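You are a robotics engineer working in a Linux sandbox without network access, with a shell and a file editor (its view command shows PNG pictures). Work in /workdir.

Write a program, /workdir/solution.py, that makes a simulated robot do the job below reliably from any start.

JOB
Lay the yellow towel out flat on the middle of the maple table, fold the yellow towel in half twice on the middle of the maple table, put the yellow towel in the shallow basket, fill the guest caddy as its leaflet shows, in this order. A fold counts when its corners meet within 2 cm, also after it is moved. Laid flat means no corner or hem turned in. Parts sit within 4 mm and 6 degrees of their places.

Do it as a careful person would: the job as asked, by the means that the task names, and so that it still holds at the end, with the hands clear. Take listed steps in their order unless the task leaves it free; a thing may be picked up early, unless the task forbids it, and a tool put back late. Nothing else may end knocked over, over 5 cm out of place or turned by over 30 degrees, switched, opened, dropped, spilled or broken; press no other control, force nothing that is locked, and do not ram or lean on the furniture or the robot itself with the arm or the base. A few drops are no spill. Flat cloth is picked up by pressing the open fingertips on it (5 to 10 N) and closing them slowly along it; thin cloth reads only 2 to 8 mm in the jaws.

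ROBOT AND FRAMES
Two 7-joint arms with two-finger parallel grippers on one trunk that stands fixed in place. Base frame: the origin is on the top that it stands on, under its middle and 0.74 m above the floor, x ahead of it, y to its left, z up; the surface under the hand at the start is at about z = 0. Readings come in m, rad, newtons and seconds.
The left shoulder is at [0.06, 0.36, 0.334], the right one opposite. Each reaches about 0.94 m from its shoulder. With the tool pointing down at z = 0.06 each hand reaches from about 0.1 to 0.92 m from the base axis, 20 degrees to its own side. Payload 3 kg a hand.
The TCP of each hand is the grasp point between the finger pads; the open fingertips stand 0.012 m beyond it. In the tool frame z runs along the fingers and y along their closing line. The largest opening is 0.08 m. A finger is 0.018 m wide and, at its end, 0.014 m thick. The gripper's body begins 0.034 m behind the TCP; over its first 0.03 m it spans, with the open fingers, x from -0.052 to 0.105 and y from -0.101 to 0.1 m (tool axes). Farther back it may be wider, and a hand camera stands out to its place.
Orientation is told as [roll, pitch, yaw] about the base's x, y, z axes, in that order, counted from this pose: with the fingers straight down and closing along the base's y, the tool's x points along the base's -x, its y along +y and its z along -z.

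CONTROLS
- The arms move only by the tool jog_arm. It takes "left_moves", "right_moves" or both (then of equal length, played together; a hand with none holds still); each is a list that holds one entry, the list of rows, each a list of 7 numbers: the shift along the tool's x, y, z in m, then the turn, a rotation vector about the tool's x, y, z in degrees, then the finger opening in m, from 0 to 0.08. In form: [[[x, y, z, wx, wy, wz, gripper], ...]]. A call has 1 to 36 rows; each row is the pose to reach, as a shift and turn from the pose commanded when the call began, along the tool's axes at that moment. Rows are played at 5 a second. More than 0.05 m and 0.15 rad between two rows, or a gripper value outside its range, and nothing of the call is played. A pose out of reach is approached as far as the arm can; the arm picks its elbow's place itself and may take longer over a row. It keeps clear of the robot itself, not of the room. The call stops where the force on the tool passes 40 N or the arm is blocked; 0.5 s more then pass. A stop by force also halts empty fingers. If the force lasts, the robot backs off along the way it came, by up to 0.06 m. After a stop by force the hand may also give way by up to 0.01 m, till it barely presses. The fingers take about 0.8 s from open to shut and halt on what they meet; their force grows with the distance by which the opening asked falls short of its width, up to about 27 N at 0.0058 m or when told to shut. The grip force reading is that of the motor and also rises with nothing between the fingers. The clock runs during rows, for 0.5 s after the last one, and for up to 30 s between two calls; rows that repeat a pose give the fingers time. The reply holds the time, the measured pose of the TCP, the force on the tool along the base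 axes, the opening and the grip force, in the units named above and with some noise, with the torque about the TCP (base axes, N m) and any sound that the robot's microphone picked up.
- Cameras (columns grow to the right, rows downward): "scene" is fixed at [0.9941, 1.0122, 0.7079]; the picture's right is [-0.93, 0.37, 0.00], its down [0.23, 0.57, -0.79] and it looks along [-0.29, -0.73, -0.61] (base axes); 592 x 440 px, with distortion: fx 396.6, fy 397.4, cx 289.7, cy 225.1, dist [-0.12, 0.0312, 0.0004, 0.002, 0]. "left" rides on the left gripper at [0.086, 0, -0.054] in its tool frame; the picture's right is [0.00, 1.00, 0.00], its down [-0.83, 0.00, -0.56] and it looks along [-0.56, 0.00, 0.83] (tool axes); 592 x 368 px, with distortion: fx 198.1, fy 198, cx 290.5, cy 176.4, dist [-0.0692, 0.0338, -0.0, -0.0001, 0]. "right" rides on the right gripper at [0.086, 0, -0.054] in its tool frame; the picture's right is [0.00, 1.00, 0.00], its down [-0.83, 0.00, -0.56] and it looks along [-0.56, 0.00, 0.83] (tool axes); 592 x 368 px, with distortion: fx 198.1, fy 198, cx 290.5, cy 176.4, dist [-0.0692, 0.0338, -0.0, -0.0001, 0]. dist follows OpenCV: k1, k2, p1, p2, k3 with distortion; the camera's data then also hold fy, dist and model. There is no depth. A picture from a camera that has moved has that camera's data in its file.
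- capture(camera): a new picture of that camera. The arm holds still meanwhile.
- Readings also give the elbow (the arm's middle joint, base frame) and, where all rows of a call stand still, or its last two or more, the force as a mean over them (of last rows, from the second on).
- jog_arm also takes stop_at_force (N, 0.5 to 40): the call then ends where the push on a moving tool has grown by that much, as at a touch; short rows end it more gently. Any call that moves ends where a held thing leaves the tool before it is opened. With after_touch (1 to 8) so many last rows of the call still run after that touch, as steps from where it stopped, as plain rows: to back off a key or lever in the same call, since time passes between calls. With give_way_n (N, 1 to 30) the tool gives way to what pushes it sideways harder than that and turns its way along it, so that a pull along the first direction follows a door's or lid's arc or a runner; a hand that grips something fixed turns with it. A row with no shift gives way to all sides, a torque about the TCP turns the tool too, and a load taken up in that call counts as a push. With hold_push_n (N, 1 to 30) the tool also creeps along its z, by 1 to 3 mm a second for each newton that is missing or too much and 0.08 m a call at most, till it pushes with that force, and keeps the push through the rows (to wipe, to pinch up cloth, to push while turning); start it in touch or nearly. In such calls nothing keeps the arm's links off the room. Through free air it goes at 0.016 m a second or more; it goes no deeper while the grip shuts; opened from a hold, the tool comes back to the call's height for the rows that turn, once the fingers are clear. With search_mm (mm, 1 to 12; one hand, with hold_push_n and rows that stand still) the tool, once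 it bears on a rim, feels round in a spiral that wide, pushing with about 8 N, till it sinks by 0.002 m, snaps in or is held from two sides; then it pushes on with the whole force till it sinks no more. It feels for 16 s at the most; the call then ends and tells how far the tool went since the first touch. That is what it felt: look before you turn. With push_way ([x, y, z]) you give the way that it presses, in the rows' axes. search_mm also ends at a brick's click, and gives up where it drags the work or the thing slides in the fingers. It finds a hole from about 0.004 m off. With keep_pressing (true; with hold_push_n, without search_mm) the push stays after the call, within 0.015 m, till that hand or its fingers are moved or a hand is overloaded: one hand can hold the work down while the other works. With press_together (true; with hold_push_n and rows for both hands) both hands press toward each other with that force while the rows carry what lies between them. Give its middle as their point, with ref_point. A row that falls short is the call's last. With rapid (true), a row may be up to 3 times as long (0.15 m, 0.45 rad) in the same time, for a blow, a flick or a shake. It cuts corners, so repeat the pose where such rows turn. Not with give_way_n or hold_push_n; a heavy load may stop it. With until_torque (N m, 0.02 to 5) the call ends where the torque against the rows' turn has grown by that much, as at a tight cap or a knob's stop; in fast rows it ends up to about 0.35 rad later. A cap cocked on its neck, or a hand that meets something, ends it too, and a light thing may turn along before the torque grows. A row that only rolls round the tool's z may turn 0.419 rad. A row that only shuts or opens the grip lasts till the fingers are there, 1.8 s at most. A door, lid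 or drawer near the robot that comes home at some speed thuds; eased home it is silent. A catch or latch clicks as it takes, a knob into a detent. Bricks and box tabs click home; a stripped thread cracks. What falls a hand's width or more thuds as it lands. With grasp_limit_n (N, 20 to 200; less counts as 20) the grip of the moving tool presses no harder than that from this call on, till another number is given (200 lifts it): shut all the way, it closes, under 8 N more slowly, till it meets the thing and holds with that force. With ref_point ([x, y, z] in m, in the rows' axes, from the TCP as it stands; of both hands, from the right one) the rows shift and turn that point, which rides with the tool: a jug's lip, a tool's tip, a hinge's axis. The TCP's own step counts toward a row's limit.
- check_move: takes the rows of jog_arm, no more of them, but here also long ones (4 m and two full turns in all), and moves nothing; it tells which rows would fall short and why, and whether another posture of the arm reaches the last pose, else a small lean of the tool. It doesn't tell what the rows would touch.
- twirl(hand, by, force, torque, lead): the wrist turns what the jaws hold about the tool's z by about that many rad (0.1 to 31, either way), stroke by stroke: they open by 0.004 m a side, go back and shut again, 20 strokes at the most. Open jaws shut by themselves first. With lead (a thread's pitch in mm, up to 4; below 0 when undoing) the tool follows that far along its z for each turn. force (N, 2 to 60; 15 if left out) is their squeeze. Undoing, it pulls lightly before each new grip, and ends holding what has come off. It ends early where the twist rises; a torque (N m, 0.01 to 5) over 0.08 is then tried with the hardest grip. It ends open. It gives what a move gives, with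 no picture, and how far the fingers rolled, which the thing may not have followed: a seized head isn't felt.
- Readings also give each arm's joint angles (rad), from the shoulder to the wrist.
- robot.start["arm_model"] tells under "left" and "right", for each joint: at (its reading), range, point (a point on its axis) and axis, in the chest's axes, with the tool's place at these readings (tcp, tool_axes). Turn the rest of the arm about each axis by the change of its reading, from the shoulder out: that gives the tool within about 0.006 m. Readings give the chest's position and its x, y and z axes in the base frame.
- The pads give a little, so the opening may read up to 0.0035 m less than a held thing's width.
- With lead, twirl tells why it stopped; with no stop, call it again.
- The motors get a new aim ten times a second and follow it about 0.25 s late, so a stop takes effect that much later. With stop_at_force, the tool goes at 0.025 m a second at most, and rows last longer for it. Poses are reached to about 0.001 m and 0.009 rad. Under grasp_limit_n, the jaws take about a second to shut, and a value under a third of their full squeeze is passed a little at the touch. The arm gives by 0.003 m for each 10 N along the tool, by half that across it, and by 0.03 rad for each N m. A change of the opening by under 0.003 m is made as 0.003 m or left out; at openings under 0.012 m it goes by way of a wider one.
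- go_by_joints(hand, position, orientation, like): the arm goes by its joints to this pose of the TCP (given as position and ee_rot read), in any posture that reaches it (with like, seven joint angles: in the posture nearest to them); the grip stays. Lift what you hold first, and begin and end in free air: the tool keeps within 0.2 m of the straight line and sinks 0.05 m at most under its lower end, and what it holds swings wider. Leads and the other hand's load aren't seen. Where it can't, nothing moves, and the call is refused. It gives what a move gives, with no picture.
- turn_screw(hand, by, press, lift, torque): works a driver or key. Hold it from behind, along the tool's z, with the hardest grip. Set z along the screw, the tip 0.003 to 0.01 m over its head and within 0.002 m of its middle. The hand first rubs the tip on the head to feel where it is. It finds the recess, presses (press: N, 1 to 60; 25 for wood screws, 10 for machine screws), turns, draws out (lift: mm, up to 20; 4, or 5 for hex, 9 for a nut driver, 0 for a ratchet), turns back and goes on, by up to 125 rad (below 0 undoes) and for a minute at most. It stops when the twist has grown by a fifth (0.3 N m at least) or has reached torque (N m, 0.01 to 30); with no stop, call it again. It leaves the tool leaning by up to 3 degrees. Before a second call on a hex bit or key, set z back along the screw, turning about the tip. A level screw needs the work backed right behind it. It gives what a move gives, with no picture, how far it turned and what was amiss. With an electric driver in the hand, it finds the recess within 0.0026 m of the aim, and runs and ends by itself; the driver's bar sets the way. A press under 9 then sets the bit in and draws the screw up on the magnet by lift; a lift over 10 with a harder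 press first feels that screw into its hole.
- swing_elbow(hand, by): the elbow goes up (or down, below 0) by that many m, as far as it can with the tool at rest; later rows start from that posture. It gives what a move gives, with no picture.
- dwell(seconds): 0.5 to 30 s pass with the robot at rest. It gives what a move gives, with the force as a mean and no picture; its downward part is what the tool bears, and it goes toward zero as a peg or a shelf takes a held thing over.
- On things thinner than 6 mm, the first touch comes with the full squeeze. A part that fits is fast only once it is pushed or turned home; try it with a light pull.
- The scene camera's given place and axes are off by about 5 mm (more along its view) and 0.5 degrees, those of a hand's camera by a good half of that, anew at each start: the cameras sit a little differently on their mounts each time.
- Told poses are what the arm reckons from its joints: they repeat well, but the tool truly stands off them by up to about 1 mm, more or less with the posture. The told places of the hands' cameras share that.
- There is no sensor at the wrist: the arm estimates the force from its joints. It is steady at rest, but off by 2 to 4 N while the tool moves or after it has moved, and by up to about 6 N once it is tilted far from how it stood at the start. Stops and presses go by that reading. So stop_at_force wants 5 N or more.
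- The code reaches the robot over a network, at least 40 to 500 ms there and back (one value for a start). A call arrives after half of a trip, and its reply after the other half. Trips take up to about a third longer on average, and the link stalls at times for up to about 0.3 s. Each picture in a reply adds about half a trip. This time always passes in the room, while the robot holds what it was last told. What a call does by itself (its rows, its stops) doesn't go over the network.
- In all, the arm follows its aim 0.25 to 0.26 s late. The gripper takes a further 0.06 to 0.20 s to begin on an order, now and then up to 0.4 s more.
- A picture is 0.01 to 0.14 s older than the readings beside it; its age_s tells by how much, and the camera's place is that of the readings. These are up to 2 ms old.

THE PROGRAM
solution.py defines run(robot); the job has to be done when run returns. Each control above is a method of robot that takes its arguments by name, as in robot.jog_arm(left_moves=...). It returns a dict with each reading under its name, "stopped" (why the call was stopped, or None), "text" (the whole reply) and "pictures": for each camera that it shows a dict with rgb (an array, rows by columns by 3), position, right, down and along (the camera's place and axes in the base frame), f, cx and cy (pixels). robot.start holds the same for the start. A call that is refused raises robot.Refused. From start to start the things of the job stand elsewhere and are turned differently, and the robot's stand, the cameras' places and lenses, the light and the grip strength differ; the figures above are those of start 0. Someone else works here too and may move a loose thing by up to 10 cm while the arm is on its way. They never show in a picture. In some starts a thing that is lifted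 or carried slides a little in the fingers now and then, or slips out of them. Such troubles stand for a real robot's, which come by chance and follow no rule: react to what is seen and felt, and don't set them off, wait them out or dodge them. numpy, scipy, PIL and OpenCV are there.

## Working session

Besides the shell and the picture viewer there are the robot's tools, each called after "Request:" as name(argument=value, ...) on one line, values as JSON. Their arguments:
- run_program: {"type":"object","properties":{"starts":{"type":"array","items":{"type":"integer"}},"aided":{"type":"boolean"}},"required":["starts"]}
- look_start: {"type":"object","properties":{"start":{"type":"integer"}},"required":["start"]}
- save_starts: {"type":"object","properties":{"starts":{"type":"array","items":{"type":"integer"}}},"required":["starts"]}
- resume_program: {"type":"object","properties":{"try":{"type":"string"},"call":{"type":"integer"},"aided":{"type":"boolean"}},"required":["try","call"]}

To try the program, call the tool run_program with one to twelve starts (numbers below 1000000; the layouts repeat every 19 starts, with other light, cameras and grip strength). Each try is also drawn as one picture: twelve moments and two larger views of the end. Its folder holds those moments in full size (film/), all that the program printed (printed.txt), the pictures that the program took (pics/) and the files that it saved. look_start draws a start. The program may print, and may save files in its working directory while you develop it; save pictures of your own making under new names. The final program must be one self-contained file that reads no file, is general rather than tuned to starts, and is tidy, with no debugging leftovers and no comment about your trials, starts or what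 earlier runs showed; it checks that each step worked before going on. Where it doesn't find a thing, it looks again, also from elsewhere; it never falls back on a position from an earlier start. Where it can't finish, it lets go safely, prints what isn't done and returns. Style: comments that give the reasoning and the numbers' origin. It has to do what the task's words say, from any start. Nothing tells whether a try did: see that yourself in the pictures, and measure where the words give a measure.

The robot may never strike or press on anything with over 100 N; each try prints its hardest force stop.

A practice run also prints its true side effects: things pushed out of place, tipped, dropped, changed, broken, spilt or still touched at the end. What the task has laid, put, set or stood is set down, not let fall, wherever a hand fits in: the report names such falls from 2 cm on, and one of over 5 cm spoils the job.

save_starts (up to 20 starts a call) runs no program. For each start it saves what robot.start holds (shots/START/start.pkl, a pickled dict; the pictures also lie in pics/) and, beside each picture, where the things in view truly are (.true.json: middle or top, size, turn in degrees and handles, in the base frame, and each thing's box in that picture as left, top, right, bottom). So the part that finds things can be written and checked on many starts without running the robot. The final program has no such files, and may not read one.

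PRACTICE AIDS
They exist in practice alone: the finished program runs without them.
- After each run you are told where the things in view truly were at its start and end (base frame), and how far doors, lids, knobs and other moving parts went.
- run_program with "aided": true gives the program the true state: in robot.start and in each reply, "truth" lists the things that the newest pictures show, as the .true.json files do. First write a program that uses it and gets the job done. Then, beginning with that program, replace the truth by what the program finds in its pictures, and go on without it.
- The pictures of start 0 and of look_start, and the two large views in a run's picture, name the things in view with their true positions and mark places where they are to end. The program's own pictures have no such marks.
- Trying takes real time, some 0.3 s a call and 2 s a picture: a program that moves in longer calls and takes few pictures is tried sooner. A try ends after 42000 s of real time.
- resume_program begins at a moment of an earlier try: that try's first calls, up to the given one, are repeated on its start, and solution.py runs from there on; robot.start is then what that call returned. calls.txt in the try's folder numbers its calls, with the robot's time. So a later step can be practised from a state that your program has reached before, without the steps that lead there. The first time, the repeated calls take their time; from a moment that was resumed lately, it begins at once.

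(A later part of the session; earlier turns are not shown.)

```bash
cd /workdir; cat src/1_core.py; cat src/6_caddy.py
```

```text
"""Lay the towel flat, fold it twice, put it in the basket, fill the guest caddy.

Lengths are in m and angles in degrees, in the base frame: x points to the table's front
edge, y to the robot's left.  Sizes of things are known; every place comes from pictures.
"""
from collections import namedtuple
from contextlib import suppress
from itertools import product

import cv2
import numpy as np
from scipy import ndimage, optimize
from scipy.spatial.transform import Rotation

HANDS = LEFT, RIGHT = "left", "right"
UP = np.array([0.0, 0.0, 1.0])
TOOL_DOWN = np.diag([-1.0, 1.0, -1.0])  # the tool's axes at roll = pitch = yaw = 0
LENS = np.array([0.086, 0.0, -0.054])  # the hand camera in the tool frame
WIDE = 0.08  # the largest opening


class Trouble(Exception):
    """A step did not work; the caller looks again and retries."""


class Refusal(Trouble):
    """A move was turned down, and nothing has moved."""


# A picture that makes no sense may also end in an empty choice or a fit that fails.
MISHAPS = Trouble, ValueError, IndexError, cv2.error


# ------------------------------------------------------------------------------ geometry

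def unit(v):
    return np.asarray(v, float) / max(np.linalg.norm(v), 1e-9)


def way(angle):
    """The level unit vector with this bearing."""
    return np.array([np.cos(np.radians(angle)), np.sin(np.radians(angle))])


def bearing(v):
    return np.degrees(np.arctan2(v[1], v[0]))


def nearest(angle, to, period=360):
    """The equivalent of an angle that lies closest to another."""
    return (angle - to + period / 2) % period - period / 2 + to


def spin(angle):
    """Rotation in the plane; points given as rows go into a thing's frame by p @ spin."""
    return np.column_stack([way(angle), way(angle + 90)])


def about(axis, angle):
    return Rotation.from_euler(axis, angle, degrees=True).as_matrix()


def pointing(yaw, tilt=0.0, roll=0.0):
    """Tool axes: fingers down, swung by tilt towards the camera's side and by roll along
    the closing line, then turned about the vertical.  At yaw 0 the camera is on the
    robot's side."""
    return about("z", yaw) @ about("x", roll) @ about("y", tilt) @ TOOL_DOWN


def at(xy, z):
    """Points of the plane, raised to a height."""
    xy = np.asarray(xy, float)[..., :2]
    return np.concatenate([xy, np.full(xy.shape[:-1] + (1,), float(z))], axis=-1)


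def circle(count):
    return way(np.arange(count) * 360 / count).T


def beyond_box(points, half):
    """Signed distance of points from a box of these half sizes round the origin."""
    over = np.abs(points) - half
    return np.linalg.norm(np.maximum(over, 0), axis=-1) + np.minimum(over.max(axis=-1), 0)


class Box(namedtuple("Box", "middle angle half")):
    """A rectangle on the table; angle is the bearing of its first axis."""

    def place(self, local):
        return self.middle + np.asarray(local) @ spin(self.angle).T

    def corners(self):
        return self.place(np.array([[1, 1], [-1, 1], [-1, -1], [1, -1]]) * self.half)

    def outline(self):
        corners = self.corners()
        return np.linspace(corners, np.roll(corners, 1, axis=0), 16).reshape(-1, 2)

    def gap(self, points):
        return beyond_box((points - self.middle) @ spin(self.angle), self.half)


# ------------------------------------------------------------------------------ the robot

Pose = namedtuple("Pose", "point axes grip", defaults=(None, None))  # None keeps the last


class Arm:
    """One arm's kinematics, from the model that the robot tells."""

    def __init__(self, model, chest):
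        self.rest = np.array(model["at"])
        self.low, self.high = np.array(model["range"]).T
        self.points = np.array(model["point"]) + chest
        self.axes = np.array([unit(a) for a in model["axis"]])
        self.tcp = np.array(model["tcp"]) + chest
        self.tool = np.array(model["tool_axes"]).T
        self.shoulder = self.points[0]

    def forward(self, joints):
        turn, shift, points, axes = np.eye(3), np.zeros(3), [], []
        steps = Rotation.from_rotvec(self.axes * (joints - self.rest)[:, None]).as_matrix()
        for step, point, axis in zip(steps, self.points, self.axes):
            points.append(turn @ point + shift)
            axes.append(turn @ axis)
            shift = shift + turn @ (point - step @ point)
            turn = turn @ step
        return turn @ self.tcp + shift, turn @ self.tool, np.array(points), np.array(axes)

    def posture(self, point, axes):
        """Joints for a pose with the elbow on top (third joint at 0), or None."""
        aim = bearing(point - self.shoulder)
        twist = (bearing(axes[:, 1]) - 90 - aim) * np.sign(self.axes[6, 2])
        twist = np.radians(nearest(twist, np.degrees(self.low[6] + self.high[6]) / 2))
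        joints = np.array([np.radians(aim) * np.sign(self.axes[0, 2]), 0.3, 0, 1.9, 0, 1, twist])
        free = [0, 1, 3, 4, 5, 6]
        for _ in range(40):
            joints = np.clip(joints, self.low + 0.05, self.high - 0.05)
            tcp, tool, points, spindles = self.forward(joints)
            miss = np.r_[point - tcp, 0.3 * Rotation.from_matrix(axes @ tool.T).as_rotvec()]
            if np.linalg.norm(miss) < 5e-4:
                return joints
            rates = np.r_[np.cross(spindles, tcp - points).T, 0.3 * spindles.T][:, free]
            step = np.linalg.solve(rates.T @ rates + 1e-4 * np.eye(6), rates.T @ miss)
            joints[free] += np.clip(step, -0.4, 0.4)
        return None

    def stretch(self, point, axes):
        """Distance from shoulder to wrist; the straight arm has 0.719, the folded one 0.23.
        The wrist lies 0.207 behind the TCP and 0.088 off the tool's axis."""
        back = point - 0.207 * axes[:, 2] - self.shoulder
        along = back @ axes[:, 2]
        return np.hypot(along, np.linalg.norm(back - along * axes[:, 2]) - 0.088)

    def leaned(self, point, axes):
        """The axes, with the fingers swung away from the shoulder if the reach needs it."""
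        hinge = unit(np.cross(point - self.shoulder, UP))
        for angle in np.radians(np.arange(0, 46, 2)):
            swung = Rotation.from_rotvec(hinge * angle).as_matrix() @ axes
            if self.stretch(point, swung) < 0.69:
                break
        return swung


class Robot:
    """The controls, spoken to in poses of the base frame."""

    def __init__(self, link):
        self.link, self.now = link, link.start
        chest = np.array(self.now["chest position"])
        self.arm = {h: Arm(self.now["arm_model"][h], chest) for h in HANDS}
        self.grip = {h: self.width(h) if self.width(h) > 0.015 else 0.0 for h in HANDS}
        self.mount = {h: np.zeros(6) for h in HANDS}  # each camera's error on its mount

    def point(self, hand):
        return np.array(self.now[hand + "_position"])

    def axes(self, hand):
        return Rotation.from_euler("xyz", self.now[hand + "_ee_rot"]).as_matrix() @ TOOL_DOWN

    def yaw(self, hand):
        return nearest(bearing(self.axes(hand)[:, 1]) - 90, self.mid_yaw(hand, self.point(hand)))

    def width(self, hand):
        return self.now[hand + "_grip_width"]

    def reach(self, hand, point, yaw, grip=None, roll=0.0):
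        """A pose that points down as steeply as the reach allows."""
        point = np.array(point, float)
        return Pose(point, self.arm[hand].leaned(point, pointing(yaw, 0, roll)), grip)

    def look(self, hand):
        reply = self.link.capture(camera=hand)
        return Picture(reply["pictures"][hand], self.mount[hand])

    def call(self, control, **arguments):
        try:
            self.now = getattr(self.link, control)(**arguments)
        except self.link.Refused as refusal:
            raise Refusal(f"{control} was refused: {refusal}") from None
        return self.now["stopped"]

    def play(self, paths, **options):
        """Plays poses row by row and returns why the call stopped, if it did.  A call
        without options is meant to arrive, so there a stop is trouble."""
        for first in range(0, len(next(iter(paths.values()))), 36):
            part = {h: path[first:first + 36] for h, path in paths.items()}
            rows = {}
            for hand, poses in part.items():
                origin, back = self.point(hand), self.axes(hand).T
                rows[hand + "_moves"] = [[np.r_[
                    back @ (p.point - origin),
                    Rotation.from_matrix(back @ p.axes).as_rotvec(degrees=True),
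                    np.clip(p.grip, 0, WIDE)].tolist() for p in poses]]
                self.grip[hand] = poses[-1].grip
            stopped = self.call("jog_arm", **rows, **options)
            short = max(np.linalg.norm(self.point(h) - p[-1].point) for h, p in part.items())
            if not options and (stopped or short > 0.015):
                note('SHORT',stopped,*[np.r_[self.point(h),p[-1].point] for h,p in part.items()],*[np.array(self.now[h+'_joint angles']) for h in part])  #DBG
                raise Trouble(stopped or f"a hand fell {short * 1000:.0f} mm short")
            if stopped:
                return stopped
        return None

    def move(self, ways, step=0.045, rest=0, **options):
        """Takes the hands through their waypoints together, by at most step and 0.14 rad
        a row (0.4 rad when only rolling), and then stands still for rest rows."""
        paths = {h: [Pose(self.point(h), self.axes(h), self.grip[h])] for h in ways}
        for goals in zip(*ways.values()):
            legs, count = {}, 1
            for hand, goal in zip(ways, goals):
                old = paths[hand][-1]
                new = Pose(*(o if g is None else np.asarray(g, float) for o, g in zip(old, goal)))
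                turn = Rotation.from_matrix(old.axes.T @ new.axes).as_rotvec()
                shift = np.linalg.norm(new.point - old.point)
                rolls = shift < 1e-6 and np.linalg.norm(turn[:2]) < 1e-6
                count = max(count, shift / step, np.linalg.norm(turn) / (0.4 if rolls else 0.14))
                legs[hand] = old, new, turn
            for t in np.linspace(0, 1, int(np.ceil(count)) + 1)[1:]:
                for hand, (old, new, turn) in legs.items():
                    paths[hand].append(Pose(old.point + t * (new.point - old.point),
                                            old.axes @ Rotation.from_rotvec(t * turn).as_matrix(),
                                            old.grip + t * (new.grip - old.grip)))
        return self.play({h: p[1:] + p[-1:] * rest for h, p in paths.items()}, **options)

    def go(self, hand, *poses, **options):
        return self.move({hand: poses}, **options)

    def by_joints(self, hand, pose):
        """Goes to a pose in the posture with the elbow on top."""
        joints = self.arm[hand].posture(pose.point, pose.axes)
        if joints is None:
            raise Refusal(f"the {hand} hand cannot reach {np.round(pose.point, 2)}")
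        angles = Rotation.from_matrix(pose.axes @ TOOL_DOWN).as_euler("xyz")
        stopped = self.call("go_by_joints", hand=hand, position=pose.point.tolist(),
                            orientation=angles.tolist(), like=joints.tolist())
        if stopped:
            raise Trouble(stopped)

    def travel(self, goals):
        """A move through free air.  Rows turn the short way round, so a long turn of the
        wrist starts with a plain roll.  They also let the elbow wander, so an arm whose
        elbow has sunk goes by its joints, well above the table."""
        for hand, goal in goals.items():
            now, then = self.now[hand + "_joint angles"], self.arm[hand].posture(goal.point, goal.axes)
            if then is None:  # the rows may still get there, with the elbow to one side
                continue
            roll = np.degrees(then[6] - now[6]) * (1 if hand == RIGHT else -1)
            if abs(now[2]) > 0.7 and self.point(hand)[2] > 0.2:
                with suppress(Refusal):  # where it finds no way, the rows may
                    self.by_joints(hand, goal._replace(point=at(goal.point, max(goal.point[2], 0.22))))
                    continue
            if abs(roll) > 75:
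                self.go(hand, *(Pose(None, self.axes(hand) @ about("z", roll * k)) for k in (0.4, 0.8)))
        self.move({hand: [goal] for hand, goal in goals.items()})

    def mid_yaw(self, hand, xy):
        """The middle of the wrist's range of 328 degrees: 45 inwards of the arm's bearing."""
        return bearing(xy[:2] - self.arm[hand].shoulder[:2]) + (45 if hand == RIGHT else -45)

    def yaws(self, hand, xy):
        return 10 * (round(self.mid_yaw(hand, xy) / 10) + np.arange(-14, 15))


def overhead(xy, height, yaw=0.0, tilt=15.0, grip=WIDE):
    """The pose that puts a hand's camera at this place."""
    axes = pointing(yaw, tilt)
    return Pose(at(xy, height) - axes @ LENS, axes, grip)


# ------------------------------------------------------------------------------ the caddy

CARRY = 0.1  # a carried part's foot passes over the bottles, whose caps reach to 0.084


def aside(point, axes):
    """The TCP's place, level with a point, from which the camera looks most steeply down on
    what stands below that point without losing it over the picture's top edge."""
    return point - (0.06 + 0.15 * axes[2, 0]) * at(unit(axes[:2, 0]), 0)


class Filling:
    """Brings the parts from the tray into the caddy, one hand doing all."""

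    def __init__(self, robot, y_mid):
        self.robot, self.y_mid, self.hand = robot, y_mid, RIGHT
        self.caddy, self.tray, self.places, self.seated = None, None, {}, []

    def empty(self):
        return [part for part in RECESSED if part not in self.seated]

    def view(self, point, axes, grip=None):
        self.robot.travel({self.hand: Pose(point, axes, grip)})
        return self.robot.look(self.hand)

    def orbit(self, xy, height, yaws):
        """Pictures of a place from several sides.  Yaws are counted towards the other arm,
        the way in which the wrist turns farthest."""
        side, pictures = 1 if self.hand == RIGHT else -1, []
        for yaw in sorted(yaws, reverse=self.robot.axes(self.hand)[1, 1] < 0):
            pictures.append(self.view(*self.robot.reach(self.hand, at(xy, height), side * yaw, WIDE)))
        return pictures

    def survey(self, finder, name):
        return search(self.robot, self.hand, finder, name, (0.48, self.y_mid - 0.32), 0.42, 10)

    def prepare(self):
        """Finds the caddy, gives the job to the nearer hand, and measures how that hand's
        camera sits on its mount: the recesses must come out alike from all sides."""
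        self.caddy = self.survey(lambda picture: find_caddy(picture, self.empty()), "caddy")
        self.hand = LEFT if self.caddy.middle[1] > 0 else RIGHT
        self.robot.travel({other(self.hand): parked(other(self.hand))})
        middle = self.caddy.middle
        pictures = self.orbit(middle - [0.09, 0], 0.21, [0]) + self.orbit(middle, 0.15, [0, 90, 180])
        caddy = find_caddy(pictures[-1], self.empty()) or self.caddy
        self.caddy, share, mount = fit_caddy(pictures, caddy, self.empty(), np.zeros(6))
        note('calibrated', self.hand, self.caddy.middle, self.caddy.angle, share, mount * 1000)  #DBG
        if share < 0.6:
            raise Trouble("the caddy's recesses are not where its outline puts them")
        self.robot.mount[self.hand] = mount

    def take_stock(self, wanted):
        """Finds the parts that are still to be brought: on the tray, and if the wanted one
        is not there, on the table and the caddy, where it may have slipped or been moved."""
        self.tray, self.places, fallen = self.survey(find_tray, "tray"), {}, []
        for middle, span, feet in ((self.tray.middle, 0.13, [TRAY_FLOOR]),
                                   (self.caddy.middle, 0.13, [0.003, CADDY_TOP]),
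                                   (self.tray.middle + [0.04, 0.13], 0.15, [0.0]),
                                   (self.tray.middle + [0.04, -0.13], 0.15, [0.0])):
            pictures = self.orbit(middle, 0.19, [0, 180])
            for part, foot in product(PARTS, feet):
                if part not in self.seated and part not in self.places:
                    place = find_part(pictures, part, middle, span, foot)
                    if place is not None:
                        self.places[part] = place
            if wanted in self.places:
                return
            fallen.append(find_fallen(pictures, wanted, middle, 0.2))
        merit, lying = max(fallen, key=lambda found: found[0])
        note('fallen', *['%.2f' % f[0] for f in fallen], lying[:2])  #DBG
        if merit < 0.1 or wanted.height < 0.06:
            raise Trouble(f"the {wanted.name} does not stand anywhere in sight")
        self.stand_up(wanted, lying.middle)

    def seat(self, part):
        return at(self.caddy.place(part.seat[:2]), part.seat[2])

    def room(self, part, foot, axes):
        """How far the hand stays from other things when it holds a part at this place."""
        point, arm = foot + UP * part.hold, self.robot.arm[self.hand]
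        if not all(0.245 < arm.stretch(p, axes) < 0.695 for p in (point, aside(point + UP * CARRY, axes))):
            return -1.0
        points = point + hand_underside(2 * part.radius + 0.014) @ axes.T
        standing = {**self.places, **{p: self.seat(p) for p in self.seated if p is not DISH}}
        gaps = [np.maximum(np.linalg.norm(points[:, :2] - place[:2], axis=1) - p.radius,
                           points[:, 2] - place[2] - p.height).min()
                for p, place in standing.items() if p is not part]
        # The leaflet stands behind the tray and leans back by 3 in 4.
        leaflet = self.tray.corners()[:, 0].min() - 0.015
        return min(gaps + [0.8 * (points[:, 0] + 0.75 * points[:, 2] - leaflet).min(), 0.008])

    def choose_grip(self, part):
        """Tool axes for taking and for seating a part.  It is round, so the two yaws are
        free; the tilt must be the same.  Room counts first, then little turning."""
        spots, options = (self.places[part], self.seat(part)), []
        now = bearing(self.robot.axes(self.hand)[:, 1]) - 90
        for tilt in (0, -12, 12):
            rooms = [{yaw: self.room(part, spot, pointing(yaw, tilt))
                      for yaw in self.robot.yaws(self.hand, spot)} for spot in spots]
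            for (take, a), (put, b) in product(rooms[0].items(), rooms[1].items()):
                effort = 20 * abs(tilt) + abs(put - take) + abs(nearest(now, take) - take)
                options.append((min(a, b) + 0.2 * (a + b) - 1e-5 * effort, take, put, tilt, a, b))
        _, take, put, tilt, *rooms = max(options)
        note(part.name, 'grip', take, put, tilt, np.array(rooms) * 1000)  #DBG
        if min(rooms) < -0.002:
            raise Trouble(f"there is no room for the hand round the {part.name}")
        return pointing(take, tilt), pointing(put, tilt)

    def lower(self, point, axes):
        """Across at the present height, then straight down, the last bit slowly."""
        robot, hand = self.robot, self.hand
        robot.go(hand, Pose(at(point, robot.point(hand)[2]), axes), Pose(point + UP * 0.01),
                 Pose(point + UP * 0.003), Pose(point), step=0.025)

    def rise(self, height=CARRY + 0.025):
        point = self.robot.point(self.hand)
        if point[2] < height:
            self.robot.go(self.hand, Pose(at(point, height)), step=0.03)

    def holds(self, part):
        return (self.robot.grip[self.hand] == 0
                and -0.005 < self.robot.width(self.hand) - 2 * part.radius < 0.003)

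    def measure(self, part, place, axes):
        """A part's place from two sides of the spot over it, ending right above it."""
        above = at(place, CARRY + 0.025)
        pictures = [self.view(aside(above + UP * 0.02, axes), axes, 2 * part.radius + 0.014),
                    self.view(above, axes)]
        found, share = fit_rim(pictures, place, part.rim)
        note('  measured', share, (found - place) * 1000)  #DBG
        if share < 0.4:
            raise Trouble(f"the {part.name} does not stand where it should")
        return found

    def close_on(self, part):
        self.robot.go(self.hand, Pose(None, None, 0.0), rest=3, grasp_limit_n=20)
        if not self.holds(part):
            raise Trouble(f"the fingers did not close on the {part.name}")

    def take(self, part, axes):
        """Grips a part and returns where its foot is in the tool frame."""
        robot, hand = self.robot, self.hand
        place = self.places[part] = self.measure(part, self.places[part], axes)
        self.lower(place + UP * part.hold, axes)
        self.close_on(part)
        foot = (place - robot.point(hand)) @ robot.axes(hand) * [1, 0, 1]  # the jaws centre it in y
        self.rise(CARRY + part.hold)
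        return foot

    def sight_seat(self, part, axes):
        """With the part in the hand, measures where its seat is now."""
        for _ in range(3):
            seat = self.seat(part)
            picture = self.view(aside(at(seat, CARRY + part.hold), axes), axes)
            _, share, _ = fit_caddy([picture], self.caddy, self.empty())
            rim = DISH.rim if part is SOAP else Rim(0.01, RED, ((part.radius + PLAY, 1),))
            found, own_share = fit_rim([picture], at(seat, DISH.seat[2]), rim)
            note('  seat', share, own_share, (found - seat)[:2] * 1000)  #DBG
            if share > 0.3 and own_share > 0.4:
                self.caddy = self.caddy._replace(middle=self.caddy.middle + (found - seat)[:2])
                return self.seat(part)
            self.find_caddy_again()
        raise Trouble(f"the seat of the {part.name} cannot be made out")

    def find_caddy_again(self):
        angles = self.caddy.angle + np.arange(-42, 43, 6)
        self.caddy = self.survey(lambda picture: find_caddy(picture, self.empty(), angles), "caddy")

    def set_down(self, point, axes, stir=0.0):
        """Feels down to 3 mm below a point and returns how far above it the tool ended.
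        Aim and grip are together about as uncertain as the play in a recess, so the tool may
        stir in a small circle while the foot passes the rim, 10 mm over the floor."""
        self.lower(point + UP * 0.013, axes)
        spiral = [point + at(stir * way(60 * row), 0.012 - 0.0004 * row) for row in range(18 if stir else 0)]
        self.robot.go(self.hand, *(Pose(p, axes) for p in spiral + [point + UP * 0.004, point - UP * 0.003]),
                      step=0.0025, stop_at_force=10)
        note('  down', (self.robot.point(self.hand) - point) * 1000, self.robot.force(self.hand))  #DBG
        return self.robot.point(self.hand)[2] - point[2]

    def let_go(self, part):
        self.robot.go(self.hand, Pose(None, None, 2 * part.radius + 0.014), rest=2)
        self.rise()

    def sight_fallen(self, part, xy):
        """A fallen part's box, pointing from its foot to its top."""
        robot = self.robot
        merit, lying = find_fallen(self.orbit(xy, 0.17, [0, 180]), part, xy, 0.11)
        note('  lying', merit, lying[:2])  #DBG
        truth(self.robot, part, 'lying')  #DBG
        if merit < 0.14:
            raise Trouble(f"the {part.name} does not lie where it should")

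        def foot_contrast(box):
            centre = robot.mid_yaw(self.hand, xy)
            yaw = np.clip(nearest(box.angle, centre), centre - 145, centre + 145)
            self.rise(0.21)
            picture = self.view(*robot.reach(self.hand, at(box.middle - 0.06 * way(yaw), 0.13), yaw))
            note('  end', box.angle, end_contrast(picture, box))  #DBG
            return end_contrast(picture, box)
        return min(lying, lying._replace(angle=lying.angle + 180), key=foot_contrast) if part is CUP else lying

    def take_fallen(self, part, xy, axes):
        """Grips a lying part 3 mm over its axis, which keeps the fingertips off the table."""
        self.robot.travel({self.hand: Pose(at(xy, 0.15), axes, 2 * part.radius + 0.018)})
        if self.robot.go(self.hand, Pose(at(xy, part.radius + 0.02)), step=0.005, stop_at_force=10):
            raise Trouble(f"there is no room for the hand round the {part.name}")
        self.set_down(at(xy, part.radius + 0.006), axes)
        self.close_on(part)
        self.rise()

    def lay_clear(self, part, lying, goal):
        """Moves a fallen part to another lying pose, by the grip that has the most room."""
        arm, options = self.robot.arm[self.hand], [(-1.0,)]
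        foot = at(lying.middle, part.radius + 0.003 - part.hold)  # of a standing part gripped as high
        for turn, tilt in product((0, 180), (0, 15, -15, 30, 45)):
            if all(arm.posture(at(box.middle, 0.1), pointing(box.angle + turn, tilt)) is not None for box in (lying, goal)):
                options.append((self.room(part, foot, pointing(lying.angle + turn, tilt)), -abs(tilt) - turn, turn, tilt))
        note('  lay clear', max(options), goal[:2])  #DBG
        if max(options)[0] < -0.002:
            raise Trouble(f"there is no room for the hand round the {part.name}")
        turn, tilt = max(options)[2:]
        self.take_fallen(part, lying.middle, pointing(lying.angle + turn, tilt))
        put = pointing(goal.angle + turn, tilt)
        self.robot.travel({self.hand: Pose(at(goal.middle, CARRY + 0.025), put)})
        self.set_down(at(goal.middle, part.radius + 0.004), put)
        self.let_go(part)

    def stand_up(self, part, xy):
        """A fallen part is first laid on the free table beside the tray, across the arm's way.
        There the hand takes it leaning 50 degrees over its top; swung to 40 degrees on the
        other side, which just keeps the camera off the table, it holds the part upright."""
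        shoulder, y = self.robot.arm[self.hand].shoulder[:2], self.tray.middle[1] + 0.23
        spot = np.array([min(shoulder[0] + np.sqrt(0.71 ** 2 - (y - shoulder[1]) ** 2), 0.54), y])
        goal = Box(spot, bearing(spot - shoulder) + (90 if self.hand == RIGHT else -90), None)
        for _ in range(4):
            lying = self.sight_fallen(part, xy)
            if stands_at(lying, goal):
                break
            self.lay_clear(part, lying, goal)
            xy = spot
        else:
            raise Trouble(f"the {part.name} does not stay where it is laid")
        xy, upright = lying.place([part.hold - part.height / 2, 0]), pointing(lying.angle, -40)
        self.take_fallen(part, xy, pointing(lying.angle, 50))
        self.robot.go(self.hand, Pose(None, upright))
        self.set_down(at(xy, part.hold - 0.001), upright)
        self.let_go(part)
        self.rise(0.16)
        truth(self.robot, part, 'stood')  #DBG
        place = find_part(self.orbit(xy, 0.19, [0, 180]), part, xy, 0.06, 0.0)
        if place is None:
            raise Trouble(f"the {part.name} did not come to stand")
        self.places[part] = place

    def bring(self, part):
        if part not in self.places:
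            self.take_stock(part)
        take, put = self.choose_grip(part)
        foot = self.take(part, take)
        try:
            seat = self.sight_seat(part, put)
            short = self.set_down(seat - put @ foot, put, 0.0 if part is SOAP else 0.002)
            if short > 0.0025 or not self.holds(part):
                raise Trouble(f"the {part.name} did not go down into its seat")
        except Trouble:
            # It caught on the rim or slid in the fingers.  On its old spot it stands level
            # again, ready for a fresh grip.
            if self.holds(part):
                self.rise(CARRY + part.hold)
                self.robot.travel({self.hand: Pose(at(self.places[part], CARRY + part.hold), take)})
                self.set_down(self.places[part] - take @ foot, take)
            raise
        self.let_go(part)
        del self.places[part]
        off = self.measure(part, seat, put) - seat
        truth(self.robot, part, 'seated')  #DBG
        if np.linalg.norm(off[:2]) > 0.005 or abs(off[2]) > 0.003:  # stirring shifts the caddy by 2 mm
            raise Trouble(f"the {part.name} does not sit in its place")
        self.seated.append(part)

    def run(self):
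        persist(self.prepare, self.rise)
        for part in PARTS:
            def recover(part=part):
                truth(self.robot, part, 'trouble')  #DBG
                self.let_go(part)
                self.places = {}
            persist(lambda part=part: self.bring(part), recover, 6)
```

```bash
cd /workdir; cat src/2_vision.py; cat dev/dbg.py
```

```text
# ------------------------------------------------------------------------------ pictures

CLEAR_ROWS = 226  # below this row a hand's camera sees its own fingers


class Picture:
    """A hand camera's picture, with its pose corrected by the measured mounting error."""

    def __init__(self, data, mount):
        self.data, self.rgb = data, data["rgb"]
        told = np.column_stack([data["right"], data["down"], data["along"]])
        self.eye = np.array(data["position"]) + told @ mount[:3]
        self.axes = told @ Rotation.from_rotvec(mount[3:]).as_matrix()
        self.matrix = np.array([[data["f"], 0, data["cx"]], [0, data["fy"], data["cy"]], [0, 0, 1]])
        self.smooth = self.tint = None

    def project(self, points):
        local = (points - self.eye) @ self.axes
        x, y = (local[..., i] / np.maximum(local[..., 2], 1e-3) for i in (0, 1))
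        k1, k2, p1, p2, k3 = self.data["dist"]
        r2 = np.minimum(x * x + y * y, 6.0)
        k = 1 + r2 * (k1 + r2 * (k2 + r2 * k3))
        bent = np.stack([x * k + 2 * p1 * x * y + p2 * (r2 + 2 * x * x),
                         y * k + 2 * p2 * x * y + p1 * (r2 + 2 * y * y)], axis=-1)
        return bent * self.matrix.diagonal()[:2] + self.matrix[:2, 2]

    def rays(self, pixels):
        flat = cv2.undistortPointsIter(np.reshape(pixels, (-1, 1, 2)).astype(float), self.matrix,
                                       np.array(self.data["dist"], float), None, None, (3, 30, 1e-6))
        return at(flat[:, 0], 1) @ self.axes.T

    def on_plane(self, pixels, z):
        rays = self.rays(pixels)
        return self.eye[:2] + rays[:, :2] * (z - self.eye[2]) / np.minimum(rays[:, 2:], -0.1)

    def clear(self, pixels):
        return ((pixels > 2) & (pixels < [self.rgb.shape[1] - 3, CLEAR_ROWS])).all(axis=-1)

    def read(self, image, points):
        """The image's values at a 2D array of points, and which of them are in view."""
        pixels = self.project(points).astype(np.float32)
        values = cv2.remap(image, pixels[..., 0], pixels[..., 1], cv2.INTER_LINEAR,
                           borderMode=cv2.BORDER_REPLICATE)
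        return values, self.clear(pixels)

    def colours(self):
        if self.smooth is None:
            self.smooth = cv2.GaussianBlur(self.rgb.astype(np.float32), (0, 0), 0.7)
        return self.smooth

    def tints(self):
        """log(R/G), log(B/G) and log G, less those of the maple table.  This takes out
        the exposure and the colour cast, and most of the shadows."""
        if self.tint is None:
            red, green, blue = cv2.split(np.log(self.colours() + 8))
            tint = cv2.merge([red - green, blue - green, green])
            some = tint[:CLEAR_ROWS:3, ::3].reshape(-1, 3)
            wood = some[(np.abs(some[:, :2] - [0.37, -0.42]) < 0.22).all(axis=1)]
            self.tint = tint - np.float32(np.median(wood, 0) if len(wood) > 200 else [0.33, -0.41, 4.5])
        return self.tint


# Colours as ranges of the first two tints.
HUES = {"green": ((-3.0, -0.5), (-1.5, 0.15)), "orange": ((0.22, 0.9), (-1.5, -0.05)),
        "pink": ((0.05, 0.5), (0.28, 0.65)), "purple": ((-0.1, 0.6), (0.7, 3.0)),
        "blue": ((-3.0, -0.48), (0.38, 3.0)), "white": ((-0.42, -0.13), (0.1, 0.5))}


def hue(picture, name):
    (a0, a1), (b0, b1) = HUES[name]
    return np.float32(cv2.inRange(picture.tints(), (a0, b0, -9), (a1, b1, 9)) > 0)


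class Sheet:
    """A map of the table round a point; rows run along x and columns along y."""

    def __init__(self, middle, half, cell):
        self.cell = cell
        self.xy = middle[:2] + self.offsets(*half)

    def offsets(self, half_x, half_y):
        x, y = (np.arange(-round(h / self.cell), round(h / self.cell) + 1) for h in (half_x, half_y))
        return np.stack(np.meshgrid(x, y, indexing="ij"), axis=-1) * self.cell

    def draw(self, picture, image, z):
        values, seen = picture.read(image, at(self.xy, z))
        return values * seen.reshape(seen.shape + (1,) * (values.ndim - 2))

    def peak(self, scores):
        cell = np.unravel_index(np.argmax(scores), scores.shape)
        return float(scores[cell]), self.xy[cell]

    def find_box(self, half, angles, score):
        """The best pose of a rectangular thing.  score gets the map's offsets in the
        thing's frame, to build its stencils from, and returns a map of merits."""
        offsets = self.offsets(*[np.hypot(*half) + 0.025] * 2)

        def best(trials):
            return max(((*self.peak(score(offsets @ spin(a))), a) for a in trials), key=lambda t: t[0])
        merit, middle, angle = best(best(angles)[2] + np.arange(-4, 5))
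        return merit, Box(middle, float(angle), np.array(half))


def mean_under(values, stencil):
    """For every cell, the mean of a map under a stencil that is centred there."""
    weights = np.float32(stencil) / max(np.count_nonzero(stencil), 1)
    return cv2.filter2D(np.float32(values), -1, weights, borderType=cv2.BORDER_CONSTANT)


def band(distance, low, high):
    return (distance > low) & (distance <= high)


def find_front_edge(picture):
    """x of the table's front edge: the line along y across which the brightness jumps at
    most places."""
    sheet = Sheet(np.array([0.75, picture.eye[1]]), (0.15, 0.35), 0.002)
    light, seen = picture.read(picture.tints(), at(sheet.xy, 0))
    jump = np.abs(ndimage.gaussian_filter1d(light, 1.2, axis=0, order=1)).sum(axis=-1) * seen
    return float(sheet.xy[np.argmax(np.percentile(jump, 35, axis=1)), 0, 0])


BASKET_HALF, BASKET_FLOOR, BASKET_RIM = (0.153, 0.118), 0.008, 0.046


def find_basket(picture):
    """Wicker is the only thing here with a strong fine pattern in the colours of wood.  Its
    braided rim, 13 mm wide, looks like the table, but the walls within it are dark."""
    tints = picture.tints()
    light = np.ascontiguousarray(tints[..., 2])
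    wood = (np.abs(tints[..., 0]) < 0.2) & (tints[..., 1] < 0.15)
    rough = np.minimum(np.abs(light - cv2.medianBlur(light, 5)) / 0.05, 1) * wood
    dark = np.clip(cv2.GaussianBlur(light, (0, 0), 5) - light, -0.2, 0.2) / 0.2 * wood
    sheet = Sheet(picture.eye + [0.03, 0, 0], (0.33, 0.35), 0.003)
    rough, dark = (sheet.draw(picture, np.float32(image), BASKET_RIM - 0.004) for image in (rough, dark))

    def score(local):
        gap = beyond_box(local, BASKET_HALF) + 0.013
        return (mean_under(rough, band(gap, -0.025, 0)) - mean_under(rough, band(gap, 0.01, 0.03))
                + mean_under(dark, band(gap, -0.01, 0)) - mean_under(dark, band(gap, 0, 0.01)))
    merit, basket = sheet.find_box(BASKET_HALF, range(-45, 135, 6), score)
    note('basket merit %.2f' % merit, basket.middle, basket.angle)  #DBG
    return basket if merit > 1.05 else None  # a basket in full view has 1.3 or more


def find_tray(picture):
    """The grey tray with what stands on it: a rectangle that is not the colour of wood."""
    tints, half = picture.tints(), (0.11, 0.075)
    sheet = Sheet(picture.eye, (0.25, 0.35), 0.004)
    grey = sheet.draw(picture, np.float32((tints[..., 1] > 0.15) & (tints[..., 2] < 0.1)), 0.012)
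    grey -= sheet.draw(picture, np.float32(tints[..., 1] > 0.8), 0.012)

    def score(local):
        gap = beyond_box(local, half)
        return mean_under(grey, gap < 0) - mean_under(np.abs(grey), band(gap, 0.004, 0.024))
    merit, tray = sheet.find_box(half, range(0, 180, 6), score)
    note('tray merit %.2f' % merit)  #DBG
    return tray if merit > 0.25 else None


def find_tub(picture):
    """Points of the blue tub that stands beyond the basket."""
    sheet = Sheet(picture.eye + [0, 0.25, 0], (0.4, 0.3), 0.008)
    blue = ndimage.binary_opening(sheet.draw(picture, hue(picture, "blue"), 0.03) > 0.5, iterations=2)
    return sheet.xy[blue & ~ndimage.binary_erosion(blue)]


# ------------------------------------------------------------------------------ round things

RED, GREEN, BLUE = range(3)
# A level circle, this high over a thing's foot.  Each of its edges has a radius and is
# brighter outside (+1) or inside (-1) in the channel that shows it best.
Rim = namedtuple("Rim", "height channel edges")
# hold is the TCP's height over the foot: enough for the fingertips to stay above the seat.
Part = namedtuple("Part", "name hue radius height hold seat rim")
CAP = Rim(0.078, BLUE, ((0.01, -1),))
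# In the order of the leaflet, each with the seat that it shows, in the caddy's frame.
PARTS = (
    Part("shampoo", "green", 0.015, 0.078, 0.052, (-0.076, 0.033, 0.005), CAP),
    Part("body wash", "orange", 0.015, 0.078, 0.052, (-0.030, 0.033, 0.005), CAP),
    Part("lotion", "pink", 0.015, 0.078, 0.052, (0.016, 0.033, 0.005), CAP),
    Part("candle", "purple", 0.021, 0.043, 0.037, (0.069, 0.032, 0.005),
         Rim(0.0428, GREEN, ((0.0184, -1),))),
    Part("dish", "blue", 0.028, 0.022, 0.026, (-0.048, -0.026, 0.005),
         Rim(0.0207, BLUE, ((0.0247, 1), (0.028, -1)))),
    Part("soap", "white", 0.0205, 0.022, 0.0235, (-0.048, -0.026, 0.019),
         Rim(0.0205, RED, ((0.0201, -1),))),
    Part("cup", "white", 0.025, 0.070, 0.052, (0.036, -0.028, 0.005),
         Rim(0.0707, BLUE, ((0.0218, 1),))))
CANDLE, DISH, SOAP, CUP = PARTS[3:]
RECESSED = tuple(part for part in PARTS if part is not SOAP)  # the soap's seat is the dish
CADDY_HALF, CADDY_TOP, TRAY_FLOOR = (0.1, 0.062), 0.015, 0.004
PLAY = 0.0008  # a recess is this much wider in radius than its part
SPOKES = 48


def rim_pixels(picture, middle, radius, sign, reach, channel):
    """Where a level circle's edge crosses each of its spokes, searched within reach."""
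    steps = np.arange(-reach, reach, 0.0001)
    points = at(middle[:2] + circle(SPOKES)[:, None] * (radius + steps)[:, None], middle[2])
    colours, seen = picture.read(picture.colours(), points)
    slope = sign * ndimage.gaussian_filter1d(colours[..., channel], 4, axis=1, order=1)
    crests = (slope == ndimage.maximum_filter1d(slope, 7, axis=1)) & seen
    crests[:, :2] = crests[:, -2:] = False
    merit = slope * crests * (1 - 0.5 * (steps / reach) ** 2)
    good = merit.max(axis=1) > 0.12  # grey levels in 0.1 mm; grain stays below this
    return picture.project(points[np.arange(SPOKES), merit.argmax(axis=1)][good])


def robust_fit(misses, start, scale):
    return optimize.least_squares(misses, start, loss="cauchy", f_scale=scale, x_scale=0.001).x


def fit_rim(pictures, foot, rim):
    """The foot under a rim, refined, and the share of spokes that agree with it.  From one
    picture the height stays as given, from several it is measured."""
    middle, free = foot + UP * rim.height, 3 if len(pictures) > 1 else 2
    for reach in (0.004, 0.0025, 0.0015):
        found = [(p, radius, rim_pixels(p, middle, radius, sign, reach, rim.channel))
                 for p in pictures for radius, sign in rim.edges]
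        found = [f for f in found if len(f[2]) > 8]
        if len({id(f[0]) for f in found}) < free - 1:
            return foot, 0.0

        def misses(guess):
            x, y, z = *guess, *middle[free:]
            return np.concatenate([np.linalg.norm(p.on_plane(pixels, z) - [x, y], axis=1) - radius
                                   for p, radius, pixels in found])
        middle[:free] = robust_fit(misses, middle[:free], reach / 5)
    agree = np.count_nonzero(np.abs(misses(middle[:free])) < 0.0006)
    return middle - UP * rim.height, agree / (SPOKES * len(pictures) * len(rim.edges))


def fit_caddy(pictures, caddy, parts, mount=None):
    """The caddy's pose from the rims of these parts' recesses, the share of spokes that
    agree, and the camera's mounting error, which is solved for if a start for it is given."""
    state = np.r_[caddy.middle, np.radians(caddy.angle), () if mount is None else mount]

    def unpack(state):
        views = pictures if mount is None else [Picture(p.data, state[3:]) for p in pictures]
        return Box(state[:2], np.degrees(state[2]), caddy.half), views
    for reach in (0.008, 0.004, 0.002):
        box, views = unpack(state)
        found = [np.vstack([np.column_stack([pixels, np.tile([*part.seat[:2], part.radius + PLAY], (len(pixels), 1))])
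                            for part in parts for pixels in
                            [rim_pixels(view, at(box.place(part.seat[:2]), CADDY_TOP), part.radius + PLAY, 1, reach, RED)]])
                 for view in views]
        if min(map(len, found)) < 12:
            return caddy, 0.0, mount

        def misses(state):
            box, views = unpack(state)
            return np.concatenate([
                np.linalg.norm(v.on_plane(f[:, :2], CADDY_TOP) - box.place(f[:, 2:4]), axis=1) - f[:, 4]
                for v, f in zip(views, found)] + [0.05 * state[3:]])
        state = robust_fit(misses, state, reach / 6)
    share = np.count_nonzero(np.abs(misses(state)) < 0.0007) / SPOKES / len(parts) / len(pictures)
    return unpack(state)[0], share, state[3:]


def find_caddy(picture, empty, angles=range(-180, 180, 6)):
    """The caddy by its bamboo, which is lighter and yellower than the table, and by the dark
    rims and coloured floors of the recesses that are still empty."""
    sheet = Sheet(picture.eye + [0.1, 0, 0], (0.22, 0.3), 0.003)
    tints = sheet.draw(picture, picture.tints(), CADDY_TOP)
    bamboo = np.clip(-tints[..., 1] * 5, -1, 1) * (np.abs(tints[..., 1]) < 0.4)
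    light = np.clip(tints[..., 2] - cv2.GaussianBlur(tints[..., 2], (0, 0), 4), -0.2, 0.2) / 0.2
    floors = {part: sheet.draw(picture, hue(picture, part.hue), 0.009) for part in empty if part.rim is CAP}

    def score(local):
        gap = beyond_box(local, CADDY_HALF)
        rims = {p: np.linalg.norm(local - p.seat[:2], axis=-1) - p.radius - PLAY for p in RECESSED}
        merit = (mean_under(bamboo, (gap < 0) & (np.min(list(rims.values()), axis=0) > 0))
                 - mean_under(bamboo, band(gap, 0, 0.02))) / 2
        if empty:
            rim = np.min([rims[p] for p in empty], axis=0)
            merit += mean_under(light, band(rim, 0, 0.005)) - mean_under(light, band(rim, -0.005, 0))
        return merit + sum(mean_under(floor, rims[p] < -0.003) for p, floor in floors.items()) / 3
    merit, caddy = sheet.find_box(CADDY_HALF, angles, score)
    note('caddy merit %.2f' % merit)  #DBG
    return caddy if merit > 0.3 else None


def find_part(pictures, part, around, span, foot=TRAY_FLOOR):
    """Where a part's foot stands, or None.  All pictures must show a circle of its size at
    its height, and its colour on the body below."""
    sheet, rim = Sheet(around, (span, span), 0.002), part.rim
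    offsets = sheet.offsets(0.044, 0.044)
    radii = np.linalg.norm(offsets, axis=-1)
    rounds, tinted = [], []
    for picture in pictures:
        light = sheet.draw(picture, np.log(picture.colours()[..., rim.channel] + 20), foot + rim.height)
        slopes = [ndimage.gaussian_filter1d(light, 0.7, axis=axis, order=1) for axis in (0, 1)]
        strength = np.hypot(*slopes) + 0.03
        ring = sum(sign * (np.abs(radii - r) < 0.0015) / r for r, sign in rim.edges)[..., None] * offsets
        rounds.append(sum(mean_under(slopes[i] / strength, ring[..., i]) for i in (0, 1)))
        body = sheet.draw(picture, hue(picture, part.hue), foot + 0.68 * part.height)
        tinted.append(mean_under(body, radii < part.radius + 0.002))
    enough = 0.08 if part is CANDLE else 0.25  # from above, a candle shows little of its glass
    colour = np.minimum(np.mean(tinted, 0) / enough, 1)
    merit, xy = sheet.peak((np.mean(rounds, 0) + np.min(rounds, 0)) / 2 * colour * (colour > 0.5))
    place, share = fit_rim(pictures, at(xy, foot), rim)
    note(part.name, 'merit %.2f share %.2f foot %.4f' % (merit, share, place[2]))  #DBG
    sure = share > (0.45 if part is DISH else 0.65)  # of the dish's two edges, one is faint
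    return place if sure and merit > 0.15 and abs(place[2] - foot) < 0.008 else None


def find_fallen(pictures, part, around, span):
    """The merit and the box of a bottle or the cup lying on its side.  A bottle's box points
    from its coloured foot to its white cap; from above, the cup's ends look alike."""
    sheet, half = Sheet(around, (span, span), 0.002), (part.height / 2, part.radius)

    def seen(name):  # the tray has the hue of white, but is darker than the table
        return np.min([sheet.draw(p, hue(p, name) * (p.tints()[..., 2] > (0 if name == "white" else -9)), part.radius)
                       for p in pictures], axis=0)
    own, white = seen(part.hue), seen("white")

    def score(local):
        gap, low = beyond_box(local, half), local[..., 0] < 0.022 - half[0]
        return (mean_under(own, (gap < 0) & low) * mean_under(white, (gap < 0) & ~low)
                - mean_under(np.maximum(own, white), band(gap, 0.002, 0.012)))
    return sheet.find_box(half, range(0, 360, 9), score)


def end_contrast(picture, lying):
    """How unevenly the rear end of the lying cup is lit: its mouth more so than its base."""
    disc = np.linspace(0.2, 0.75, 5)[:, None, None] * CUP.radius * circle(16)
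    points = at(lying.place([-lying.half[0], 0]) + disc[..., :1] * way(lying.angle + 90), CUP.radius)
    return picture.read(picture.tints(), points + disc[..., 1:] * UP)[0][..., 2].std()


# ------------------------------------------------------------------------------ cloth

TOWEL_HALF = np.array([0.208, 0.136])
LAYER = 0.0065  # what each layer of the towel adds to the height
STEP = 0.002  # between the points of an outline


def yellowness(picture):
    """About 0 on wood, 0.65 on the towel and 0.35 in its deepest shadows."""
    tints = picture.tints()
    return -(tints[..., 0] + tints[..., 1]) * (tints[..., 0] > -0.45)


def towel_mask(picture):
    yellow = yellowness(picture)
    patches, count = ndimage.label(yellow > 0.31)
    sizes = np.bincount(patches[yellow > 0.48], minlength=count + 1)
    return ndimage.binary_fill_holes(patches == sizes.argmax()) if sizes.max() > 150 else None


def find_outline(picture, z=0.005):
    """The towel's outline on a level plane, as points in counter-clockwise order."""
    mask = towel_mask(picture)
    if mask is None:
        return None
    fine = cv2.resize(cv2.GaussianBlur(np.float32(mask), (0, 0), 0.7), None, fx=3, fy=3) > 0.5
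    contour = max(cv2.findContours(np.uint8(fine), cv2.RETR_EXTERNAL, cv2.CHAIN_APPROX_NONE)[0], key=len)
    points = ndimage.gaussian_filter1d(picture.on_plane((contour[:, 0] - 1) / 3, z), 2, axis=0, mode="wrap")
    points = np.vstack([points, points[0]])[::1 if cv2.contourArea(np.float32(points), True) > 0 else -1]
    run = np.r_[0, np.cumsum(np.linalg.norm(np.diff(points, axis=0), axis=1))]
    return np.column_stack([np.interp(np.arange(0, run[-1], STEP), run, c) for c in points.T])


def share_open(outline):
    """How much of the towel's area the outline encloses."""
    return cv2.contourArea(np.float32(outline)) / (4 * TOWEL_HALF.prod())


def depth_in(outline, points):
    contour = np.float32(outline * 1000)
    return np.array([cv2.pointPolygonTest(contour, tuple(p * 1000), True) for p in points]) / 1000


# sides: the directions in which the outline leaves the point, forwards and backwards.
# flaw is 0 for a right angle between straight sides and below 1 for a likely true corner.
Tip = namedtuple("Tip", "xy sides flaw")


def find_tips(outline):
    def opening(steps):
        back, ahead = (np.roll(outline, s, axis=0) - outline for s in (steps, -steps))
        return (bearing(back.T) - bearing(ahead.T)) % 360
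    angles, tips = (opening(6) + opening(12)) / 2, []
    for i in np.flatnonzero((angles == ndimage.minimum_filter1d(angles, 15, mode="wrap")) & (angles < 140)):
        legs = [outline[(i + s * np.arange(3, 21)) % len(outline)] for s in (1, -1)]
        sides = [unit(leg[-4:].mean(axis=0) - leg[:4].mean(axis=0)) for leg in legs]
        bend = max(np.abs((leg - leg.mean(axis=0)) @ [-s[1], s[0]]).max() for leg, s in zip(legs, sides))
        tips.append(Tip(outline[i], sides, abs(np.degrees(np.arccos(sides[0] @ sides[1])) - 88) / 30 + bend / 0.005))
    return tips


def trace_hem(picture, tip, side):
    """Follows the hem that leaves a corner, along the outline and on over other cloth, where
    it throws a thin shadow.  Returns its points and how clear it is, from 0 to 1."""
    along, across = tip.sides[side], way(bearing(tip.sides[side]) + (-90 if side else 90))
    s, t = np.arange(0, 0.44, 0.004), np.arange(-0.15, 0.15, 0.001)
    points = tip.xy + s[:, None, None] * along + t[:, None] * across
    cloth = picture.read(np.float32(towel_mask(picture)), at(points, LAYER))[0]
    light = ndimage.gaussian_filter1d(picture.read(picture.tints(), at(points, LAYER))[0][..., 2], 1, axis=0)

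    def beside(values, steps):
        return np.roll(values, -steps, axis=-1)
    shadow = (np.minimum(beside(light, 4), beside(light, -5)) - light) * beside(cloth, 4)
    signs = np.maximum(beside(cloth, 3) - beside(cloth, -3), np.clip(shadow / 0.06, 0, 1))
    total, moves = [-np.abs(t) * 1000], []
    for row in signs[1:]:
        options = np.array([beside(total[-1], k) - 0.1 * k * k for k in range(-2, 3)])
        moves.append(options.argmax(axis=0) - 2)
        total.append(options.max(axis=0) + row - 0.4)
    end, lane = np.unravel_index(np.argmax(total), signs.shape)
    lanes = [lane]
    for move in moves[:end][::-1]:
        lanes.insert(0, (lanes[0] + move[lanes[0]]) % len(t))
    return points[np.arange(end + 1), lanes], signs[np.arange(end + 1), lanes].mean()


def fit_cloth(outline):
    """The rectangle that fits an outline, with its long side first, and the largest distance
    of the outline from it or of its corners from the outline."""
    middle, size, angle = cv2.minAreaRect(np.float32(outline))
    if size[0] < size[1]:
        size, angle = size[::-1], angle + 90

    start = np.r_[middle, np.radians(angle), np.divide(size, 2)]

    def unpack(state):
        return Box(state[:2], nearest(np.degrees(state[2]), 90, 180), state[3:])
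    box = unpack(robust_fit(lambda state: np.r_[unpack(state).gap(outline), 0.1 * (state - start)], start, 0.003))
    return box, max(np.abs(box.gap(outline)).max(), -depth_in(outline, box.corners()).min())


def ledge(pictures, box, outward, z):
    """How far lower layers stick out from under the top one, next to the ends of the folded
    towel's side that faces this way.  The top one's edge is a sharp step into shade."""
    outward, widths = nearest(box.angle + 90, outward, 180), [0.0]
    for picture, end in product(pictures, (-1, 1)):
        s, t = end * (box.half[0] - np.linspace(0.02, 0.04, 10)), box.half[1] + np.arange(-0.09, 0.05, 0.001)
        points = at(box.middle + s[:, None, None] * way(outward + 90) + t[:, None] * way(outward), z)
        rims = picture.read(np.float32(towel_mask(picture)), points)[0].sum(axis=1).round().astype(int)
        light = picture.read(picture.tints(), points)[0][..., 2]
        inwards = np.take_along_axis(light, np.clip(rims[:, None] - np.arange(60), 0, len(t) - 1), 1).mean(axis=0)
        rise = ndimage.gaussian_filter1d(inwards, 1.2, order=1)
        rise -= ndimage.median_filter(rise, 15)
        steps = np.flatnonzero((rise == ndimage.maximum_filter1d(rise, 5)) & (rise > 0.0105))  # folds stay below this
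        widths += list(steps * 0.001 - 0.002)  # the outline's blur adds 2 mm
    return max(widths)


# ---- debugging helpers (development builds only)
import time as _time
_T0=_time.time()
np.set_printoptions(precision=3, suppress=True, linewidth=200)
def _f(a):
    if isinstance(a,float): return '%.4g'%a
    if isinstance(a,np.ndarray): return str(a.round(1 if np.abs(a).max()>2 else 3).tolist()).replace(' ','')
    return str(a)
_LOG=[]
def note(*a):
    with open('log.txt','a') as f: f.write(' '.join(map(_f,a))+'\n')
def say(*a):
    note(*a); print(*map(_f,a),flush=True)
_N={'shampoo':'mini shampoo','body wash':'mini body wash','lotion':'mini lotion','candle':'votive candle','dish':'round guest dish','soap':'round guest soap','cup':'guest cup'}
def things(robot,cam='scene'):
    if 'truth' not in robot.link.start: return {}
    t=robot.link.capture(camera=cam)['truth']; t=t['things'] if isinstance(t,dict) else t
    return {x['name']:x for x in t}
def truth(robot,part,tag):
    for h in HANDS:
        if robot.point(h)[2]<0.2:
            t=things(robot,h).get(_N[part.name])
            if t: note('  T',tag,'t=%.0f'%robot.now['time'],(np.array(t['centre'])-robot.point(h))*1000,t['centre'],t['foot_top_z'],t['tilt'])
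def true_y(link):
    t=link.start['truth']; t=t['things'] if isinstance(t,dict) else t
    return [x for x in t if x['name']=='middle of the maple table'][0]['top'][1]
def report(robot,tag,outline=None):
    t=None
    if 'truth' in robot.link.start: t=things(robot,'scene').get('yellow towel') or things(robot,LEFT).get('yellow towel')
    extra=''
    if outline is not None:
        b,fl=fit_cloth(outline); extra='a%.2f %.0fx%.0f@%.0f,%.0f,%.0f f%.0f'%(share_open(outline),*(b.half*2000),*(b.middle*1000),b.angle,fl*1000)
    note(tag,'t=%.0f/%.0f'%(robot.now['time'],_time.time()-_T0),extra,*( [str((np.array(t['own_corners'])*1000).round().astype(int).tolist()).replace(' ',''),t['lies_open'],_gap(t)] if t else []))
def _gap(t):
    C=np.array(t['own_corners'])*1000; c=C[:,:2]; d=np.linalg.norm(c[:,None]-c,axis=-1)
    if d.max()<90:
        return 'GAP4 %.0f'%d.max()
    pairs=min(((0,1),(2,3)),((0,3),(1,2)),key=lambda p:max(d[p[0]],d[p[1]]))
    if max(d[p] for p in pairs)<70:
        return 'GAP2 '+' '.join(str((C[max(p,key=lambda i:C[i,2])]-C[min(p,key=lambda i:C[i,2])])[:2].round().astype(int).tolist()).replace(' ','') for p in pairs)
    return ''
Robot.force=lambda self,hand: np.array(self.now[hand+"_contact_force"])
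class _TimeUp(Exception): pass
_call=Robot.call
def _capped(self,control,**k):
    if self.now['time']>_CAP and 'truth' in self.link.start: raise _TimeUp
    return _call(self,control,**k)
Robot.call=_capped; _CAP=900; _run=run
def run(link):
    try: _run(link)
    except _TimeUp: say('TIME UP')

def stack(towel,tag,lead):
    robot=towel.robot
    if 'truth' not in robot.link.start: return note('S',tag,robot.width(LEFT)*1e3)
    t=things(robot,'scene').get('yellow towel') or things(robot,LEFT).get('yellow towel')
    if not t: return
    C=np.array(t['own_corners'])*1000
    if tag=='start' and getattr(towel,'order',None) is None:
        o=np.argsort(C[:,2]); t_,h=o[3],o[2]
        if (t_-h)%2==0: h=o[1]
        towel.order=[(h+2)%4,(t_+2)%4,h,t_]
    C=C[towel.order]; m=C[1:3,:2].mean(0); v=-way(lead); u=way(lead+90); u=u*np.sign(u@way(towel.ends)); I=lambda a:' '.join('%3d'%round(x) for x in a)
    p=(robot.point(LEFT) if tag=='pat  ' else (robot.point(LEFT)+robot.point(RIGHT))/2)*1000; towel.gap=np.linalg.norm(C[:,None,:2]-C[:,:2],axis=-1).max()
    note('S %s out %s | along %s | z %s | gap %.0f | in %s tcp %.1f w %.1f %.1f open %.2f t=%.0f'%(tag,I((C[:,:2]-m)@v),I((C[:,:2]-m)@u),I(C[:,2]),towel.gap,I([(m-p[:2])@u,(m-p[:2])@v]),p[2],robot.width(LEFT)*1e3,robot.width(RIGHT)*1e3,t['lies_open'],robot.now['time']))
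```

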